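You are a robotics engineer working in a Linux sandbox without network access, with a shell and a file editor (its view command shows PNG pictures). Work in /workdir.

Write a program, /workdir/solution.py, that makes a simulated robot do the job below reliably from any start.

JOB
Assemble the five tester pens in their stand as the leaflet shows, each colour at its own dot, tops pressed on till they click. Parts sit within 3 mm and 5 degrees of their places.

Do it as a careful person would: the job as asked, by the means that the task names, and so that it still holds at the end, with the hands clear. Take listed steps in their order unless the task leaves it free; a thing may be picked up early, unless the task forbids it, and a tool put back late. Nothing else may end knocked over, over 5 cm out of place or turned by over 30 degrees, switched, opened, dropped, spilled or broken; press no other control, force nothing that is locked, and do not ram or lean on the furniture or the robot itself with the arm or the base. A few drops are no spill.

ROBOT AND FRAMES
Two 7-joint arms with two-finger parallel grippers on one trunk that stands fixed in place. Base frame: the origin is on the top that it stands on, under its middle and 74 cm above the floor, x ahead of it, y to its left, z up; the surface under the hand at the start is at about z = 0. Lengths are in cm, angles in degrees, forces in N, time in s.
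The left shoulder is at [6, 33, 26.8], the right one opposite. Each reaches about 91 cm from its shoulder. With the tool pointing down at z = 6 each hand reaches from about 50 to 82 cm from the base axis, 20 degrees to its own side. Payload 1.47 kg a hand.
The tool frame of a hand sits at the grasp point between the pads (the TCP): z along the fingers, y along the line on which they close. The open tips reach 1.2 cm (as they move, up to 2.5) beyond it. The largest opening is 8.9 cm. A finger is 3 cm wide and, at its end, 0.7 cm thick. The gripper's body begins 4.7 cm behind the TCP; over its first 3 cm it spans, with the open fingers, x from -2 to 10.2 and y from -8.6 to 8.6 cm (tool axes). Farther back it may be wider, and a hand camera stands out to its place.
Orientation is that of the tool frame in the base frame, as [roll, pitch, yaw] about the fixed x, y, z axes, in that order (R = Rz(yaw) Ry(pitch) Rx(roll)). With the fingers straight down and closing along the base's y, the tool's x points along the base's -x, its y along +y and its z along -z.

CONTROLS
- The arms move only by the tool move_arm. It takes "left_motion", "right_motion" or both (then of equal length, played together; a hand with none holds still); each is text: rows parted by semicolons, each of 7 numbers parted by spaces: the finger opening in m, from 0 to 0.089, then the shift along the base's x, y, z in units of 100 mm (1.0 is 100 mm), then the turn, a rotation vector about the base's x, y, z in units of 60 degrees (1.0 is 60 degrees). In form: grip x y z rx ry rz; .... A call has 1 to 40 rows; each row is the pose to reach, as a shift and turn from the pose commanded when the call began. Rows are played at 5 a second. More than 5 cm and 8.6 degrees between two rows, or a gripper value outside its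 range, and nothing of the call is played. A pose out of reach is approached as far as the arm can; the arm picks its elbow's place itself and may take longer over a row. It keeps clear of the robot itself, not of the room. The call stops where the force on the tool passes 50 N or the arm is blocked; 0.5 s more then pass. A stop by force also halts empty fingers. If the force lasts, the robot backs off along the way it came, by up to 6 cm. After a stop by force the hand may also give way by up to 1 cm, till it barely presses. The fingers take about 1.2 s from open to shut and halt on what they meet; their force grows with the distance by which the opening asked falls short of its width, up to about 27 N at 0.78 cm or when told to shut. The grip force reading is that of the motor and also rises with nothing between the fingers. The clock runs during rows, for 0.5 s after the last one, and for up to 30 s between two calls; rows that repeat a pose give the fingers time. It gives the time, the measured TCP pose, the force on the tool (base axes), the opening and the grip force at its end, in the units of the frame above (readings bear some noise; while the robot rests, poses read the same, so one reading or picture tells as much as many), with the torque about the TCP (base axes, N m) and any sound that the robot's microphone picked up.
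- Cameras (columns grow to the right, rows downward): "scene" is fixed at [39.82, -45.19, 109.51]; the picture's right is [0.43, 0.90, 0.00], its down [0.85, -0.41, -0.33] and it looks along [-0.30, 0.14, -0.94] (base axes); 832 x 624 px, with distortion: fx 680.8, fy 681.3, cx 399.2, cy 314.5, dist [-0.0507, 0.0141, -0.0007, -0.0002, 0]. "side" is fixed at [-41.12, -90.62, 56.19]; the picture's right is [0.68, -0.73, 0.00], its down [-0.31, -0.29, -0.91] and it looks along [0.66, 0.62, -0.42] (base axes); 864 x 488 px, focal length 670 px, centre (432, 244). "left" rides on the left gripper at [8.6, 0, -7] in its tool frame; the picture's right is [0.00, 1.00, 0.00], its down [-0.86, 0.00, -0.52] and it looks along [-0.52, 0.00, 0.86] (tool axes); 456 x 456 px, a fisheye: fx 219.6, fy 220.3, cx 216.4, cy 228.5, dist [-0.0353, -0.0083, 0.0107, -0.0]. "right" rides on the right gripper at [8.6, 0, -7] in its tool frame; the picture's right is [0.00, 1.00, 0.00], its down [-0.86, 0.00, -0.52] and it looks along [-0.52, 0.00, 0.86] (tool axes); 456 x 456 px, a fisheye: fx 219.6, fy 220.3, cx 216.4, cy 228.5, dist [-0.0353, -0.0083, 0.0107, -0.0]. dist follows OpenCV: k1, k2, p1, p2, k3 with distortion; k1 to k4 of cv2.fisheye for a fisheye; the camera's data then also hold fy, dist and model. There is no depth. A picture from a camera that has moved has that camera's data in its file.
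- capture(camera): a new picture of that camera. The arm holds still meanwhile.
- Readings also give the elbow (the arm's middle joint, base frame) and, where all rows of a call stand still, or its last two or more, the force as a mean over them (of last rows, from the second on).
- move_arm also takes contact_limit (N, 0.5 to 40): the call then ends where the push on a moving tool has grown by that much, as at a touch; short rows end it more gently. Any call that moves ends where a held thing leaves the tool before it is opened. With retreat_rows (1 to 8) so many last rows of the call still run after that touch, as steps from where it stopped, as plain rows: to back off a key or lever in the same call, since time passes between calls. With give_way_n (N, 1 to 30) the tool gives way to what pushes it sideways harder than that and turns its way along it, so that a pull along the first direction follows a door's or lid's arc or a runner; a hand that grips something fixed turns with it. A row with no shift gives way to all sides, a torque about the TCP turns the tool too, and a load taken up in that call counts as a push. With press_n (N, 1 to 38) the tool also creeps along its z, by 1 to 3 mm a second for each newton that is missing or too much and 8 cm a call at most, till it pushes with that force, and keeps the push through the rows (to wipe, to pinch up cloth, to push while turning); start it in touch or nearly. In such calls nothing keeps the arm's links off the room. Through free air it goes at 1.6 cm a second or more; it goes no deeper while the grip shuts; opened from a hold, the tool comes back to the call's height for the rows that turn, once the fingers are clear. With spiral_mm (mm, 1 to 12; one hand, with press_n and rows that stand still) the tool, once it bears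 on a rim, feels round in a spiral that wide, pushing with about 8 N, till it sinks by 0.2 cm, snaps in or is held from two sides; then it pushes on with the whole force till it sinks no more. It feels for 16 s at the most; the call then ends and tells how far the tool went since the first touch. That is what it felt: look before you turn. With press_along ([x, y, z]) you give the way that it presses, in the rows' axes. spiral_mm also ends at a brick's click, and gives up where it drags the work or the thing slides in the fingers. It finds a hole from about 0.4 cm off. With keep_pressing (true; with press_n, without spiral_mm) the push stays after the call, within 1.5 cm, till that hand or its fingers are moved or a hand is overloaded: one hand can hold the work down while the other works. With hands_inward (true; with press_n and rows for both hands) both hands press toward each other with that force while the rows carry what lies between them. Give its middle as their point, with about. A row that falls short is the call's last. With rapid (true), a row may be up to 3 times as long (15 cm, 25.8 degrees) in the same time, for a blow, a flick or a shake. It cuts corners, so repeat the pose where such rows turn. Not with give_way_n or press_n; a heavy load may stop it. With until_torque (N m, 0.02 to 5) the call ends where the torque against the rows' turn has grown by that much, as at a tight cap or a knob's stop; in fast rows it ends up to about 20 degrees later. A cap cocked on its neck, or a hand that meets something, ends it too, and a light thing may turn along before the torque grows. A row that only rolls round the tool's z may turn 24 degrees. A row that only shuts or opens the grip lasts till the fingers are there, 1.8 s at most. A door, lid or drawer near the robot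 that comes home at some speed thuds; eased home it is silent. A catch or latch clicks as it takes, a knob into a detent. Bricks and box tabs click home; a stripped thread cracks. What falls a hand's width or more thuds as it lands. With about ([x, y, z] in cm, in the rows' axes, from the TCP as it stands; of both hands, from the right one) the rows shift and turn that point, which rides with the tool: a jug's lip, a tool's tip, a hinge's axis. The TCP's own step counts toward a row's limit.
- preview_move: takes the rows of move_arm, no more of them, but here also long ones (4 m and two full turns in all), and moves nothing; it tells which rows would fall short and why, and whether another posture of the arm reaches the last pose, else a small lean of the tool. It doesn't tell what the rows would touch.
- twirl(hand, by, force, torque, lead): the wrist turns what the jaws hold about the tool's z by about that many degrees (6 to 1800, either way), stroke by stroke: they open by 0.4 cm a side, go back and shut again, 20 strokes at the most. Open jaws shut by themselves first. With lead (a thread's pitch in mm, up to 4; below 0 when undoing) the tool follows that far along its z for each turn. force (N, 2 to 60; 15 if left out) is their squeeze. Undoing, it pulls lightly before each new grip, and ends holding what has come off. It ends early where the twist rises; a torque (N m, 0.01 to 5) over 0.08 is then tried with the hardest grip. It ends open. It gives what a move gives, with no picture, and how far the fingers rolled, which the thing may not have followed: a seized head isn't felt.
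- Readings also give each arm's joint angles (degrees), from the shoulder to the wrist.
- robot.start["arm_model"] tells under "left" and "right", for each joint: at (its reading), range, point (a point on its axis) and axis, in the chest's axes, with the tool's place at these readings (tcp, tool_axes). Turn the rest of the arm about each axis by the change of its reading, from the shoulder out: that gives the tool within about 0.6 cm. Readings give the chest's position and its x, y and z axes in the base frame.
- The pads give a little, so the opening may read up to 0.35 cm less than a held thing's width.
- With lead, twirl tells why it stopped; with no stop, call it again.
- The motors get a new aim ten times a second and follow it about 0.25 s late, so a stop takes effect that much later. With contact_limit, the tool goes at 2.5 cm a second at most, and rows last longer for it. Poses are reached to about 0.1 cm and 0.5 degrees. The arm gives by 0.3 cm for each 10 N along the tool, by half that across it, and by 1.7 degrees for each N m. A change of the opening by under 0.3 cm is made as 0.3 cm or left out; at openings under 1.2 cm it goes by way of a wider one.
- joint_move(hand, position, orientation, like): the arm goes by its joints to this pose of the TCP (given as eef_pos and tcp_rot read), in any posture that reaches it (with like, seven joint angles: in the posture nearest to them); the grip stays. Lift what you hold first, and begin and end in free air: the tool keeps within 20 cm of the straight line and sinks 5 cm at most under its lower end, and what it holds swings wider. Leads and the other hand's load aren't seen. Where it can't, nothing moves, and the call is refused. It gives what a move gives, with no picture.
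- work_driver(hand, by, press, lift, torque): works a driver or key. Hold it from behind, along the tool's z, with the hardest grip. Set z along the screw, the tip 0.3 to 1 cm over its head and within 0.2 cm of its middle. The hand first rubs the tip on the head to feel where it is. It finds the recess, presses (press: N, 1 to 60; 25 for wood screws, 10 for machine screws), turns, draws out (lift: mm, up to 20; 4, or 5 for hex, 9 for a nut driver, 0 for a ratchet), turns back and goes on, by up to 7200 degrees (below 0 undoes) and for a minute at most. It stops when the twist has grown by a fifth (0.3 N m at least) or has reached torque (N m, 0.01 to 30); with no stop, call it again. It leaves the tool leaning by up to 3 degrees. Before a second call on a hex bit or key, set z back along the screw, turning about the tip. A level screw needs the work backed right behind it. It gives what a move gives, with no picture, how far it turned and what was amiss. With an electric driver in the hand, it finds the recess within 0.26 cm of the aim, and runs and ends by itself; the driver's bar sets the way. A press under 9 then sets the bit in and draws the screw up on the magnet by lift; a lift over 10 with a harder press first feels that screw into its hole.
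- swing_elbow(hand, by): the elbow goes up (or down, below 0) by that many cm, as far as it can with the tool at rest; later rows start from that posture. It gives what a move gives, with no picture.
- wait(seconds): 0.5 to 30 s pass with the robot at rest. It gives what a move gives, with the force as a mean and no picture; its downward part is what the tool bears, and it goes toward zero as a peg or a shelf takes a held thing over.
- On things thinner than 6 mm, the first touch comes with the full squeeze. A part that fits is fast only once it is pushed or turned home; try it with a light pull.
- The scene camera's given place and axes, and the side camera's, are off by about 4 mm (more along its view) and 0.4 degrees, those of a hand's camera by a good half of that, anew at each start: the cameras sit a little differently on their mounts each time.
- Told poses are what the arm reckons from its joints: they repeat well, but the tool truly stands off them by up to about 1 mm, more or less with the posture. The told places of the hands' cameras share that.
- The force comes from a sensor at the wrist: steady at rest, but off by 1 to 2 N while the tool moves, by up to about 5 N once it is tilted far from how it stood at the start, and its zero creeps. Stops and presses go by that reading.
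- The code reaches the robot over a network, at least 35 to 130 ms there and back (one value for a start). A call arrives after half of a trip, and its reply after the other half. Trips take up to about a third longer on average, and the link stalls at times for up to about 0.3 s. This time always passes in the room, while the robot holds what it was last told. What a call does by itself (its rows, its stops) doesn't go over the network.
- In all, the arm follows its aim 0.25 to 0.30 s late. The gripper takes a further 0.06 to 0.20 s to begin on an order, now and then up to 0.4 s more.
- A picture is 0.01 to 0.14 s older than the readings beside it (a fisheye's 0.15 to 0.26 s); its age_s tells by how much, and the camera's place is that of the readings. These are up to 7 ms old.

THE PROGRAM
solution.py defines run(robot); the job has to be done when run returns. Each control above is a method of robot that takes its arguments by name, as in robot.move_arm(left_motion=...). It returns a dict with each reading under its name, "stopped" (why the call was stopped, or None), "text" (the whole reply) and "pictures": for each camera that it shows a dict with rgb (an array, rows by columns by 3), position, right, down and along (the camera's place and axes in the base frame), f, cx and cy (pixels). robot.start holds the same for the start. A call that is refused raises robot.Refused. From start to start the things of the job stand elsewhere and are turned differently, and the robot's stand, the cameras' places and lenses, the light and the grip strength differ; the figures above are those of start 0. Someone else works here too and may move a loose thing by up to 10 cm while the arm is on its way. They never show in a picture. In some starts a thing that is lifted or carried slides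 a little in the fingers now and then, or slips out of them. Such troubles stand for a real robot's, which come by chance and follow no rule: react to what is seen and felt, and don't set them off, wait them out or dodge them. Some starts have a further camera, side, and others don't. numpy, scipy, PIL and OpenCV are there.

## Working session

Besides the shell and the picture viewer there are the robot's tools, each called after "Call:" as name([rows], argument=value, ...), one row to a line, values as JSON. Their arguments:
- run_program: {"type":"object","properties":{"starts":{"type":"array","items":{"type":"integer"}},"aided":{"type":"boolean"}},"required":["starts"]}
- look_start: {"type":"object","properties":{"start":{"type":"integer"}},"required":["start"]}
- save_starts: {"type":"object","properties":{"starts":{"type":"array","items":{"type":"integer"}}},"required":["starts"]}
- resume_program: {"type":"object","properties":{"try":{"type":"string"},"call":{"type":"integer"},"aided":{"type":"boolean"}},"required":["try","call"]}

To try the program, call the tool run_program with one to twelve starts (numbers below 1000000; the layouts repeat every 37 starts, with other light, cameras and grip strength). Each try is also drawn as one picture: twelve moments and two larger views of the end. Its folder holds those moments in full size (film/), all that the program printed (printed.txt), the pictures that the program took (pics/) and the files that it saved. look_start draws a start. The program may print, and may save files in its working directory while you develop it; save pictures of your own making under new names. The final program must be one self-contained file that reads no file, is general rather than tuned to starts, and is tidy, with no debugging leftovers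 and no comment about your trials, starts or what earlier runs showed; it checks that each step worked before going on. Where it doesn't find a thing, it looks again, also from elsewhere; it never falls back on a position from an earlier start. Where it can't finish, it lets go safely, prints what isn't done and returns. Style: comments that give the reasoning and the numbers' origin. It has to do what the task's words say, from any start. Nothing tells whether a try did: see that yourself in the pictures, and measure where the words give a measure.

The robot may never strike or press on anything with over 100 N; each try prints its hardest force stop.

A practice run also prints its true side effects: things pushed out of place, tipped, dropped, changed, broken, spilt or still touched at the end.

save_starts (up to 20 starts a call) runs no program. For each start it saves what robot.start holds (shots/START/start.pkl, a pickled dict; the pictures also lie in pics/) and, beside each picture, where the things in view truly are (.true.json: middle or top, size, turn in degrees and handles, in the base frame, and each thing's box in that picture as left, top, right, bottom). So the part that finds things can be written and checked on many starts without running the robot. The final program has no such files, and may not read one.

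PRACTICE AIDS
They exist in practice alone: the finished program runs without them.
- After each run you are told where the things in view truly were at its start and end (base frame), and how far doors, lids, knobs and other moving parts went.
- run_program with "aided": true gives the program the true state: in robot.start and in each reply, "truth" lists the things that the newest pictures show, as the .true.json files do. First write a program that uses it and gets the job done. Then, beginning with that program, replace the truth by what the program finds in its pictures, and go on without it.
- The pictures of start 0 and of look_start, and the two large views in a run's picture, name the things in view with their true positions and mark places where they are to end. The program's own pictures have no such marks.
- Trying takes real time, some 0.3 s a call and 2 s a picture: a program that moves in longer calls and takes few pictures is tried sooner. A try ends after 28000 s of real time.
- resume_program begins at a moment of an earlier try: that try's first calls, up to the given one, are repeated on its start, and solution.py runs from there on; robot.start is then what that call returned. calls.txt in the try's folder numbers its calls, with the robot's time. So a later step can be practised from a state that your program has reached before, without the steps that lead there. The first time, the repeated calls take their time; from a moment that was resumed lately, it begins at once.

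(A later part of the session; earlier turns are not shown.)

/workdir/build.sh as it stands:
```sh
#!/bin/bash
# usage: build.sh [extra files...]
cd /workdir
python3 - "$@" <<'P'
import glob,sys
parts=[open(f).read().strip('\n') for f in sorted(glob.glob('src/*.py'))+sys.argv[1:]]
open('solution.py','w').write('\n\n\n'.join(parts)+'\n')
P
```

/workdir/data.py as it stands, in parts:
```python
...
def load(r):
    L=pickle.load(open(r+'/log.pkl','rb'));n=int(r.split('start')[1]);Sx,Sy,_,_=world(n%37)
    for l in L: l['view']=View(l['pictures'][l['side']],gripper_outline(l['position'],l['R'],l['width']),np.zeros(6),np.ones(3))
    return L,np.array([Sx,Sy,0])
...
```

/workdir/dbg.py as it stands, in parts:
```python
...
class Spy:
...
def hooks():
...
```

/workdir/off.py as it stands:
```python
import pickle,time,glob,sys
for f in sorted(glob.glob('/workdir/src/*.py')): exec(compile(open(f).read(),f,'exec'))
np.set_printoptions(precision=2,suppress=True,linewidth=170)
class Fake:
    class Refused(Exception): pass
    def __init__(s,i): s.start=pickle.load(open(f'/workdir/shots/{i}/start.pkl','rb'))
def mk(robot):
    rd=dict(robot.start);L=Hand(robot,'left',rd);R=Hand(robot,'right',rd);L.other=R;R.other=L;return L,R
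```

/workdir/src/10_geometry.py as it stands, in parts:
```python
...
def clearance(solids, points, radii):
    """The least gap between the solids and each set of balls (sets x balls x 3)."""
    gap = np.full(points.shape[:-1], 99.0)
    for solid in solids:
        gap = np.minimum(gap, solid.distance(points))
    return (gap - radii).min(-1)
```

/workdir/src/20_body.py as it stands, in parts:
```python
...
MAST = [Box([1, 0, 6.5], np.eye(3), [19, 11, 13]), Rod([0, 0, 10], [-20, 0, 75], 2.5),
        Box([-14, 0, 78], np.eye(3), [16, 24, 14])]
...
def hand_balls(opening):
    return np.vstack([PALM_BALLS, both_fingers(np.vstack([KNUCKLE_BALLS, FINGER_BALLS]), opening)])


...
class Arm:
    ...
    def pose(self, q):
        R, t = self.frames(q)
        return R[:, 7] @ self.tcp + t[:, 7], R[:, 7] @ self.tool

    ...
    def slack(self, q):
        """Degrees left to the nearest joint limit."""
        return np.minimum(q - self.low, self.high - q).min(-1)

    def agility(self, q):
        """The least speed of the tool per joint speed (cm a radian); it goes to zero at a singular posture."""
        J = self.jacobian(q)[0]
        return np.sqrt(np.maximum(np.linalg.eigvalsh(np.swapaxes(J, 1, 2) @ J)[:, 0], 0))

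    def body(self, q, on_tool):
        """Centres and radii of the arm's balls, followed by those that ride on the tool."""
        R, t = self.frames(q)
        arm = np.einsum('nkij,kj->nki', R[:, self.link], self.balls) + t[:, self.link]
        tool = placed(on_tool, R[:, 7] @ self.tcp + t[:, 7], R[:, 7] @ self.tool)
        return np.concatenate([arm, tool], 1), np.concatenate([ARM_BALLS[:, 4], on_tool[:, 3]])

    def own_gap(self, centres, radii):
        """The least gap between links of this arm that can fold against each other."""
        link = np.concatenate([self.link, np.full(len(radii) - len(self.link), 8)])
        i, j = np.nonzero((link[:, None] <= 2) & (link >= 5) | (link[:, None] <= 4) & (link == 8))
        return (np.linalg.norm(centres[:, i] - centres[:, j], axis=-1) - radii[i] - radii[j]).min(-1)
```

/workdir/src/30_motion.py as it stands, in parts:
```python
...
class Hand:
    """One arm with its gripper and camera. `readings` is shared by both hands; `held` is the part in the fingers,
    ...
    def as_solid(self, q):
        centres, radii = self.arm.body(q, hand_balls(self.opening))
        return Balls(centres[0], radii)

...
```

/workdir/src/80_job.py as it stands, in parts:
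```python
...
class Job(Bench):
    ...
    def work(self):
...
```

View /workdir/runs/024_start54/film.png

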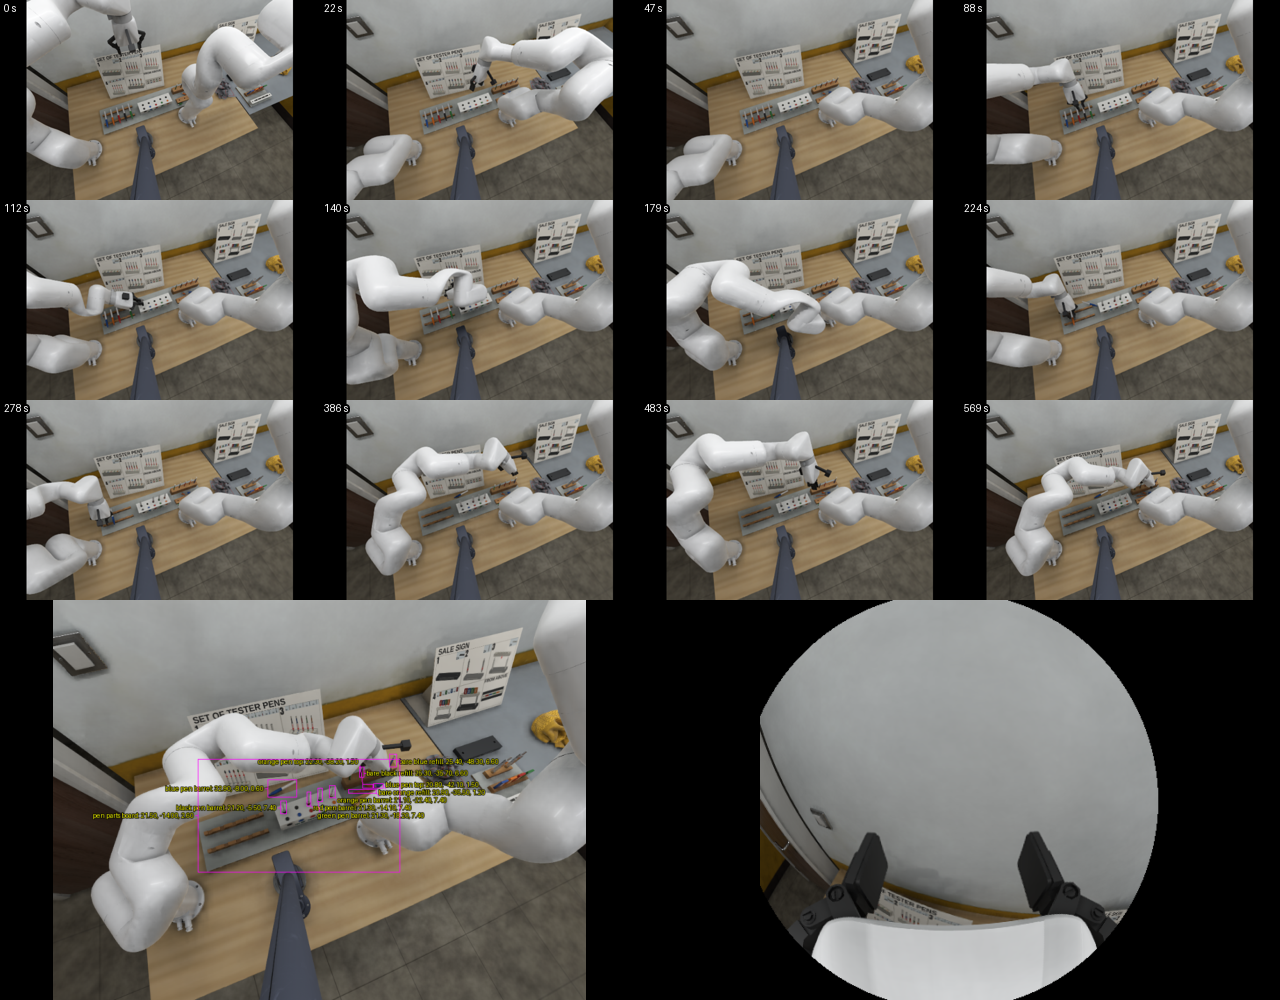

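```bash
cd /workdir; cat > exp.py <<'E'
def run(robot):
    global SPY,JOB
    SPY=Spy(robot);hooks();JOB=Job(SPY)
    old=Hand.joint_step
    def js(self,q,halvings=2):
        n=SPY.n
        try: old(self,q,0)
        except Trouble as t:
            print(t,'from',self.q,'to',q)
            for s in (0,.5,1):
                qq=self.q+s*(q-self.q);c,r=self.arm.body(qq,hand_balls(self.opening));fr=np.count_nonzero(self.arm.link<=1)
                print(' tcp',self.arm.pose(qq)[0][0],'z',self.arm.pose(qq)[1][0][:,2],'mast',[round(float(clearance([m],c[:,fr:],r[fr:])[0]),1) for m in MAST],'other %.1f own %.1f'%(clearance([self.other.as_solid(self.other.q)],c,r)[0],self.arm.own_gap(c,r)[0]),'ag %.1f'%self.arm.agility(qq)[0],'slack %.0f'%self.arm.slack(qq))
            p,R=(v[0] for v in self.arm.pose(q));tw=Rotation.from_matrix(R@self.R.T).as_rotvec(degrees=True)
            row=' '.join('%.4f'%v for v in [self.opening/100,*((p-self.position)/10),*(tw/60)])
            print([l for l in robot.preview_move(**{self.side+'_motion':row})['text'].split('\n') if not l.startswith(('left_','right_','chest','time','head'))])
            if not halvings: raise SystemError
            js(self,(self.q+q)/2,halvings-1);js(self,q,halvings-1)
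    Hand.joint_step=js
    try: JOB.work()
    except SystemError: pass
E
./build.sh dbg.py exp.py; cat > t19.py <<'E'
from off import *
ims=[]
for r,ns in [('024_start49',(131,177,240)),('024_start65',(148,175,260))]:
    L=pickle.load(open('runs/%s/log.pkl'%r,'rb'))
    row=[]
    for n in ns:
        l=min([l for l in L if l['tag'] in ('confirm','fit')],key=lambda l:abs(l['n']-n));print(r,l['n'],l['tag'])
        row.append(l['picture']['rgb'][20:400,30:420])
    ims.append(np.hstack(row))
cv2.imwrite('v/a.png',np.vstack(ims)[...,::-1])
E
python3 t19.py
```

```text
024_start49 131 confirm
024_start49 178 confirm
024_start49 235 fit
024_start65 148 confirm
024_start65 176 confirm
024_start65 255 fit
```

Call:
run_program(starts=[54,65])

```text
start 54: the program ran to its end; ended at 821 s after 529 calls; force stops 0; side effects: none; picture: runs/025_start54/film.png
truly, at the start (base frame, cm): black pen barrel middle [21.9, 7.4, 2.7], turned -90.0 degrees; bare black refill middle [25.5, -36.3, 6.6], turned -90.0 degrees; blue pen barrel middle [21.9, 20.0, 2.7], turned -90.0 degrees; bare blue refill middle [25.5, -48.8, 6.6], turned -90.0 degrees; red pen barrel middle [21.9, 11.6, 2.7], turned -90.0 degrees; bare red refill middle [25.5, -40.4, 6.6], turned -90.0 degrees; green pen barrel middle [21.9, 3.2, 2.7], turned -90.0 degrees; bare green refill middle [25.5, -32.1, 6.6], turned -90.0 degrees; orange pen barrel middle [21.9, 15.8, 2.7], turned -90.0 degrees; bare orange refill middle [25.5, -44.6, 6.6], turned -90.0 degrees; black pen top middle [17.6, -40.5, 3.5], turned -90.0 degrees; blue pen top middle [21.0, -42.5, 1.5], turned -2.0 degrees; red pen top middle [15.6, -56.0, 0.6], turned -129.0 degrees; green pen top middle [14.9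, -31.6, 1.5], turned -2.0 degrees; orange pen top middle [21.5, -37.9, 1.5], turned -46.0 degrees; tester pen leaflet middle [45.1, -7.2, 13.3], turned -95.0 degrees
truly, at the end (base frame, cm): black pen barrel middle [21.6, -6.0, 7.4], turned 157.0 degrees; bare black refill middle [21.6, -6.0, 6.9], turned -28.0 degrees; blue pen barrel middle [21.6, -10.3, 7.4], turned 19.0 degrees; bare blue refill middle [21.6, -10.3, 6.9], turned -27.0 degrees; red pen barrel middle [21.7, -14.4, 7.4], turned 23.0 degrees; bare red refill middle [21.7, -14.5, 6.9], turned -54.0 degrees; green pen barrel middle [21.6, -18.6, 7.4], turned -111.0 degrees; bare green refill middle [21.6, -18.7, 6.9], turned -78.0 degrees; orange pen barrel middle [21.7, -23.1, 7.4], turned -157.0 degrees; bare orange refill middle [16.2, -32.1, 2.8], turned -12.0 degrees; black pen top middle [21.6, -6.0, 14.3], turned 120.0 degrees; blue pen top middle [21.6, -10.3, 14.3], turned -168.0 degrees; red pen top middle [21.7, -14.4, 14.3], turned 78.0 degrees; green pen top middle [14.9, -31.6, 1.5], turned -2.0 degrees; orange pen top middle [13.3, -21.2, 1.5], turned -82.0 degrees; pen tester stand middle [20.8, -14.5, 3.4], turned -90.0 degrees
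, 19.5, 26.5] other 41.0 own 13.2 ag 5.7 slack 37
 tcp [ 48.51 -42.47  42.79] z [ 0.97 -0.   -0.26] mast [19.3, 19.5, 25.2] other 41.1 own 13.4 ag 1.6 slack 37
 tcp [ 47.99 -18.16  46.32] z [ 0.78  0.56 -0.28] mast [19.3, 19.5, 21.1] other 41.1 own 13.4 ag 4.4 slack 36
['every row is in reach']
  #341 joint_move REFUSED it found no way there; nothing moved
the right arm refused a joint move from [ 15.4 -43.  -14.6 142.6 114.   -7.8 -77.2] to [ 14.44 -42.21   3.88 144.72  79.66  18.87 -68.68]
 tcp [ 48.46 -42.5   42.8 ] z [ 0.97 -0.   -0.25] mast [19.3, 19.5, 25.6] other 41.1 own 13.8 ag 2.3 slack 38
 tcp [ 50.3  -30.97  47.02] z [ 0.94  0.29 -0.18] mast [19.3, 19.5, 23.4] other 41.1 own 13.6 ag 2.3 slack 37
 tcp [ 47.99 -18.16  46.32] z [ 0.78  0.56 -0.28] mast [19.3, 19.5, 21.1] other 41.1 own 13.4 ag 4.4 slack 36
['every row is in reach']
  #356 after black top ?
#362 take top red r [ 0.   3.9 -1. ] cost 2.4 op 2.3 ? cpu 40
  STAND relocated [ 20.82 -14.44   5.98] 0.18660487108501908
  STAND relocated [ 20.8  -14.45   5.98] 0.2200558829191873
  STAND relocated [ 20.8  -14.46   5.98] 0.26018706473653697
  #402 after red top ?
#409 take top blue r [  0. -10.] cost 1.7 op 4.3 ? cpu 51
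  grip 3.58
  #421 laid [22.   15.49  1.62]
#427 take top blue r [22.   2.8  1. ] cost 2.9 op 2.3 ? cpu 53
  STAND relocated [ 20.85 -14.4    5.98] 0.10568071571017601
  STAND relocated [ 20.86 -14.4    5.98] 0.004877565425809932
  STAND relocated [ 20.88 -14.41   5.98] 0.1845197451930452
  #460 after blue top ?
#471 take top orange r [  6. -10.] cost 1.4 op 3.5 ? cpu 65
  grip 1.25
  #479 joint_move REFUSED it found no way there; nothing moved
the right arm refused a joint move from [ 14.3 -18.2  27.9 148.7 -83.2 -21.8 115.6] to [ 27.26  -4.81  30.97 138.45 -52.09  11.94 107.25]
 tcp [28.33  7.54 24.45] z [ 0.36  0.68 -0.64] mast [16.5, 19.5, 19.1] other 21.3 own 11.4 ag 1.6 slack 32
 tcp [31.74 10.88 23.91] z [ 0.47  0.58 -0.67] mast [17.6, 19.5, 19.2] other 20.1 own 12.7 ag 1.0 slack 37
 tcp [32.32 12.39 20.99] z [ 0.49  0.42 -0.77] mast [16.6, 19.6, 19.4] other 17.9 own 14.0 ag 3.1 slack 43
['every row is in reach']
  #486 laid [22.   10.49  1.62]
#492 take top orange r [22.   2.8 -1. ] cost 0.6 op 2.3 ? cpu 70
  STAND relocated [ 20.81 -14.45   5.98] 0.1661033870483427
  STAND relocated [ 20.8  -14.45   5.98] 0.23184570178865277
  STAND relocated [ 20.81 -14.44   5.98] 0.1978353654956082
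  #521 feel ('top', 'orange') 0.79* False
  #526 after orange top ?
#526 stage nudge

start 65: the program ran to its end; ended at 721 s after 453 calls; force stops 0; side effects: none; picture: runs/025_start65/film.png
truly, at the start (base frame, cm): black pen barrel middle [21.9, 17.4, 2.7], turned -90.0 degrees; bare black refill middle [25.5, -26.4, 6.6], turned -90.0 degrees; blue pen barrel middle [21.9, 30.0, 2.7], turned -90.0 degrees; bare blue refill middle [25.5, -38.8, 6.6], turned -90.0 degrees; red pen barrel middle [21.9, 21.6, 2.7], turned -90.0 degrees; bare red refill middle [25.5, -30.4, 6.6], turned -90.0 degrees; green pen barrel middle [21.9, 13.2, 2.7], turned -90.0 degrees; bare green refill middle [25.5, -22.2, 6.6], turned -90.0 degrees; orange pen barrel middle [21.9, 25.8, 2.7], turned -90.0 degrees; bare orange refill middle [25.5, -34.7, 6.6], turned -90.0 degrees; black pen top middle [17.6, -30.5, 3.5], turned -90.0 degrees; blue pen top middle [21.2, -32.1, 1.5], turned -5.0 degrees; red pen top middle [20.8, -35.3, 1.5], turned 15.0 degrees; green pen top middle [14.7, -23.1, 1.5], turned -31.0 degrees; orange pen top middle [17.6, -26.3, 3.5], turned -90.0 degrees; sign post middle [9.8, -76.7, 7.0], turned -90.0 degrees
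truly, at the end (base frame, cm): black pen barrel middle [21.6, 3.9, 7.4], turned 5.0 degrees; bare black refill middle [21.6, 3.9, 6.9], turned -32.0 degrees; blue pen barrel middle [21.7, -0.3, 7.4], turned 16.0 degrees; bare blue refill middle [21.7, -0.3, 6.9], turned -62.0 degrees; red pen barrel middle [21.7, -4.5, 7.4], turned 5.0 degrees; bare red refill middle [21.6, -4.5, 6.9], turned -78.0 degrees; green pen barrel middle [21.6, -8.7, 7.4], turned -94.0 degrees; bare green refill middle [21.6, -8.7, 6.9], turned -92.0 degrees; orange pen barrel middle [21.7, -13.0, 7.4], turned -117.0 degrees; bare orange refill middle [21.7, -13.0, 6.9], turned -80.0 degrees; black pen top middle [21.6, 3.9, 14.3], turned -103.0 degrees; blue pen top middle [21.2, -32.1, 1.5], turned -5.0 degrees; red pen top middle [20.8, -35.3, 1.5], turned 15.0 degrees; green pen top middle [6.2, -24.6, 0.6], turned -99.0 degrees; orange pen top middle [21.7, -13.0, 14.3], turned -75.0 degrees; pen parts board middle [21.8, -4.5, 2.6], turned -90.0 degrees
#57 survey 15 [] [20.78 -4.53  5.89] [21.76 -4.43  0.92]
#57 stage barrel
  #81 after black barrel ?
  #102 after blue barrel ?
  #125 after red barrel ?
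  #148 after green barrel ?
  #177 after orange barrel ?
#177 stage refill
  #198 after black refill ?
  #222 after blue refill ?
  #244 after red refill ?
  #248 search ('refill', 'green')
  #272 after green refill ?
  #276 search ('refill', 'orange')
  #285 search ('refill', 'orange')
  #294 search ('refill', 'orange')
Trying again: the orange refill does not keep still
  #307 search ('refill', 'orange')
  #316 search ('refill', 'orange')
  #341 after orange refill ?
#350 stage top
#360 take top black l [75.   1.9 -1. ] cost 1.4 op 2.3 ? cpu 37
  #376 after black top ?
#382 take top orange l [90.   1.4  1. ] cost 0.2 op 2.3 ? cpu 38
  #397 after orange top ?
#407 take top green r [ 6.  -0.1] cost 2.6 op 4.3 ? cpu 41
Trying again: the fingers met something on their way down
#414 take top green r [ 6.  -0.1] cost 2.4 op 4.4 ? cpu 44
Trying again: the fingers met something on their way down
#421 take top green r [ 0. 10.] cost 4.0 op 4.4 ? cpu 47
Trying again: the green top slipped from the fingers
  #426 move r [13.93, -23.19, 11.71] F [-0.3, 0.0, -0.3] w 3.84 ['heard: thud']
  #427 search ('top', 'green')
#439 take top green r [ 2. 32.] cost 2.7 op 4.4 ? cpu 70
Trying again: the right hand was stopped short
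#445 take top green r [ 2. 32.] cost 2.6 op 4.4 ? cpu 93
Trying again: the right hand was stopped short
#451 take top green r [ 2. 32.] cost 2.7 op 4.3 ? cpu 114
Trying again: the right hand was stopped short
#453 stage nudge
```

View /workdir/v/a.png

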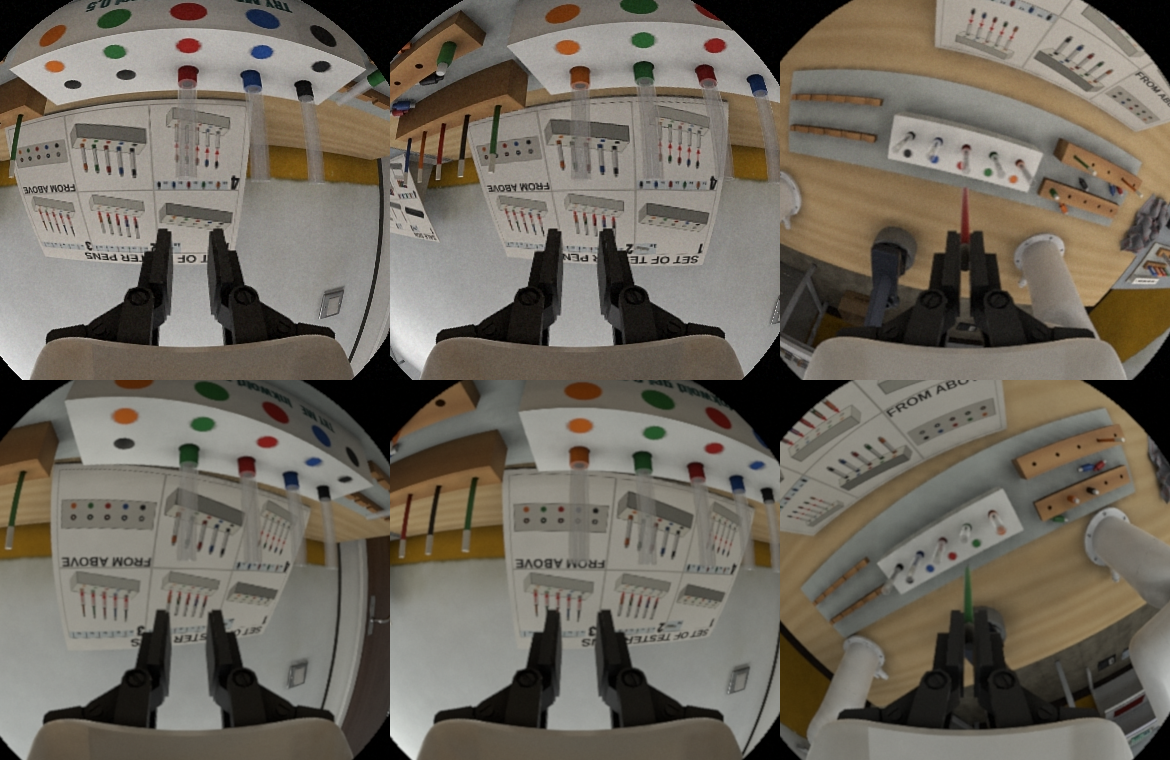

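```bash
cd /workdir; grep -v "after.*?" runs/025_start54/printed.txt | sed -n 1,40p | cut -c1-170; cat > t19.py <<'E'
from off import *
ims=[]
for r,ns in [('025_start65',(248,276,285,407)),('025_start65',(414,421,439,445))]:
    L=pickle.load(open('runs/%s/log.pkl'%r,'rb')) if 0 else None
import os
print(sorted(os.listdir('runs/025_start65/pics'))[30:120:2])
print(open('runs/025_start65/calls.txt').read().count('capture'))
E
python3 t19.py
```

```text
#57 survey 15 [] [ 20.78 -14.55   5.98] [ 21.78 -14.51   0.97]
#57 stage barrel
#175 stage refill
  #263 search ('refill', 'orange')
  #275 search ('refill', 'orange')
  #284 search ('refill', 'orange')
Trying again: the orange refill does not keep still
  #312 move r [22.84, -22.66, 20.64] F [0.1, 0.2, 0.7] w 1.41 ['heard: thud']
#324 stage top
#333 take top black r [90.   1.4 -1. ] cost 0.2 op 2.3 ? cpu 38
  #339 joint_move REFUSED it found no way there; nothing moved
the right arm refused a joint move from [ 13.1 -43.9 -29.6 143.9 134.6 -32.7 -69.5] to [ 14.44 -42.21   3.88 144.72  79.66  18.87 -68.68]
 tcp [ 36.2  -53.88  29.13] z [ 0.69 -0.28 -0.67] mast [19.2, 19.5, 26.5] other 41.0 own 13.2 ag 5.7 slack 37
 tcp [ 48.51 -42.47  42.79] z [ 0.97 -0.   -0.26] mast [19.3, 19.5, 25.2] other 41.1 own 13.4 ag 1.6 slack 37
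 tcp [ 47.99 -18.16  46.32] z [ 0.78  0.56 -0.28] mast [19.3, 19.5, 21.1] other 41.1 own 13.4 ag 4.4 slack 36
['every row is in reach']
  #341 joint_move REFUSED it found no way there; nothing moved
the right arm refused a joint move from [ 15.4 -43.  -14.6 142.6 114.   -7.8 -77.2] to [ 14.44 -42.21   3.88 144.72  79.66  18.87 -68.68]
 tcp [ 48.46 -42.5   42.8 ] z [ 0.97 -0.   -0.25] mast [19.3, 19.5, 25.6] other 41.1 own 13.8 ag 2.3 slack 38
 tcp [ 50.3  -30.97  47.02] z [ 0.94  0.29 -0.18] mast [19.3, 19.5, 23.4] other 41.1 own 13.6 ag 2.3 slack 37
 tcp [ 47.99 -18.16  46.32] z [ 0.78  0.56 -0.28] mast [19.3, 19.5, 21.1] other 41.1 own 13.4 ag 4.4 slack 36
['every row is in reach']
#362 take top red r [ 0.   3.9 -1. ] cost 2.4 op 2.3 ? cpu 40
  STAND relocated [ 20.82 -14.44   5.98] 0.18660487108501908
  STAND relocated [ 20.8  -14.45   5.98] 0.2200558829191873
  STAND relocated [ 20.8  -14.46   5.98] 0.26018706473653697
#409 take top blue r [  0. -10.] cost 1.7 op 4.3 ? cpu 51
  grip 3.58
  #421 laid [22.   15.49  1.62]
#427 take top blue r [22.   2.8  1. ] cost 2.9 op 2.3 ? cpu 53
  STAND relocated [ 20.85 -14.4    5.98] 0.10568071571017601
  STAND relocated [ 20.86 -14.4    5.98] 0.004877565425809932
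  STAND relocated [ 20.88 -14.41   5.98] 0.1845197451930452
#471 take top orange r [  6. -10.] cost 1.4 op 3.5 ? cpu 65
  grip 1.25
  #479 joint_move REFUSED it found no way there; nothing moved
the right arm refused a joint move from [ 14.3 -18.2  27.9 148.7 -83.2 -21.8 115.6] to [ 27.26  -4.81  30.97 138.45 -52.09  11.94 107.25]
 tcp [28.33  7.54 24.45] z [ 0.36  0.68 -0.64] mast [16.5, 19.5, 19.1] other 21.3 own 11.4 ag 1.6 slack 32
 tcp [31.74 10.88 23.91] z [ 0.47  0.58 -0.67] mast [17.6, 19.5, 19.2] other 20.1 own 12.7 ag 1.0 slack 37
 tcp [32.32 12.39 20.99] z [ 0.49  0.42 -0.77] mast [16.6, 19.6, 19.4] other 17.9 own 14.0 ag 3.1 slack 43
['054_left.json', '062_left.json', '066_left.json', '069_left.json', '075_left.json', '091_left.json', '099_left.json', '105_left.json', '116_left.json', '124_left.json', '130_left.json', '143_left.json', '151_left.json', '157_left.json', '169_left.json', '177_left.json', '182_left.json', '190_right.json', '202_right.json', '209_right.json', '214_right.json', '224_right.json', '233_right.json', '238_right.json', '251_right.json', '259_right.json', '263_right.json', '274_right.json', '283_right.json', '287_right.json', '290_right.json', '293_right.json', '296_right.json', '306_right.json', '312_right.json', '317_right.json', '320_right.json', '323_right.json', '326_right.json', '329_right.json', '332_right.json', '335_right.json', '338_right.json', '342_right.json', '345_right.json']
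81
```

```bash
cd /workdir; ls runs/025_start65/pics/*.png | sed 's/.*\///' | tr '\n' ' ' | cut -c300-; python3 - <<'E'
import cv2,numpy as np,glob
ims=[]
for n in (247,275,284,406,420,438):
    f=min(glob.glob('runs/025_start65/pics/*t.png'),key=lambda f:abs(int(f.split('/')[-1][:3])-n));print(f)
    ims.append(cv2.imread(f)[20:400,30:420])
cv2.imwrite('v/a.png',np.vstack([np.hstack(ims[:3]),np.hstack(ims[3:])]))
E
```

```text
5_left.png 116_left.png 124_left.png 130_left.png 143_left.png 151_left.png 157_left.png 169_left.png 177_left.png 182_left.png 190_right.png 202_right.png 209_right.png 214_right.png 224_right.png 233_right.png 238_right.png 251_right.png 259_right.png 263_right.png 274_right.png 283_right.png 287_right.png 290_right.png 293_right.png 296_right.png 306_right.png 312_right.png 317_right.png 320_right.png 323_right.png 326_right.png 329_right.png 332_right.png 335_right.png 338_right.png 342_right.png 345_right.png 348_right.png 352_right.png 355_right.png 358_right.png 361_right.png 364_right.png 367_right.png 376_right.png 385_right.png 388_right.png 391_right.png 394_right.png 403_left.png 413_left.png 421_left.png 427_left.png 435_left.png 444_left.png 452_right.png 460_right.png 468_right.png 481_right.png 487_right.png 493_right.png 500_right.png 
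runs/025_start65/pics/251_right.png
runs/025_start65/pics/274_right.png
runs/025_start65/pics/283_right.png
runs/025_start65/pics/403_left.png
runs/025_start65/pics/421_left.png
runs/025_start65/pics/435_left.png
```

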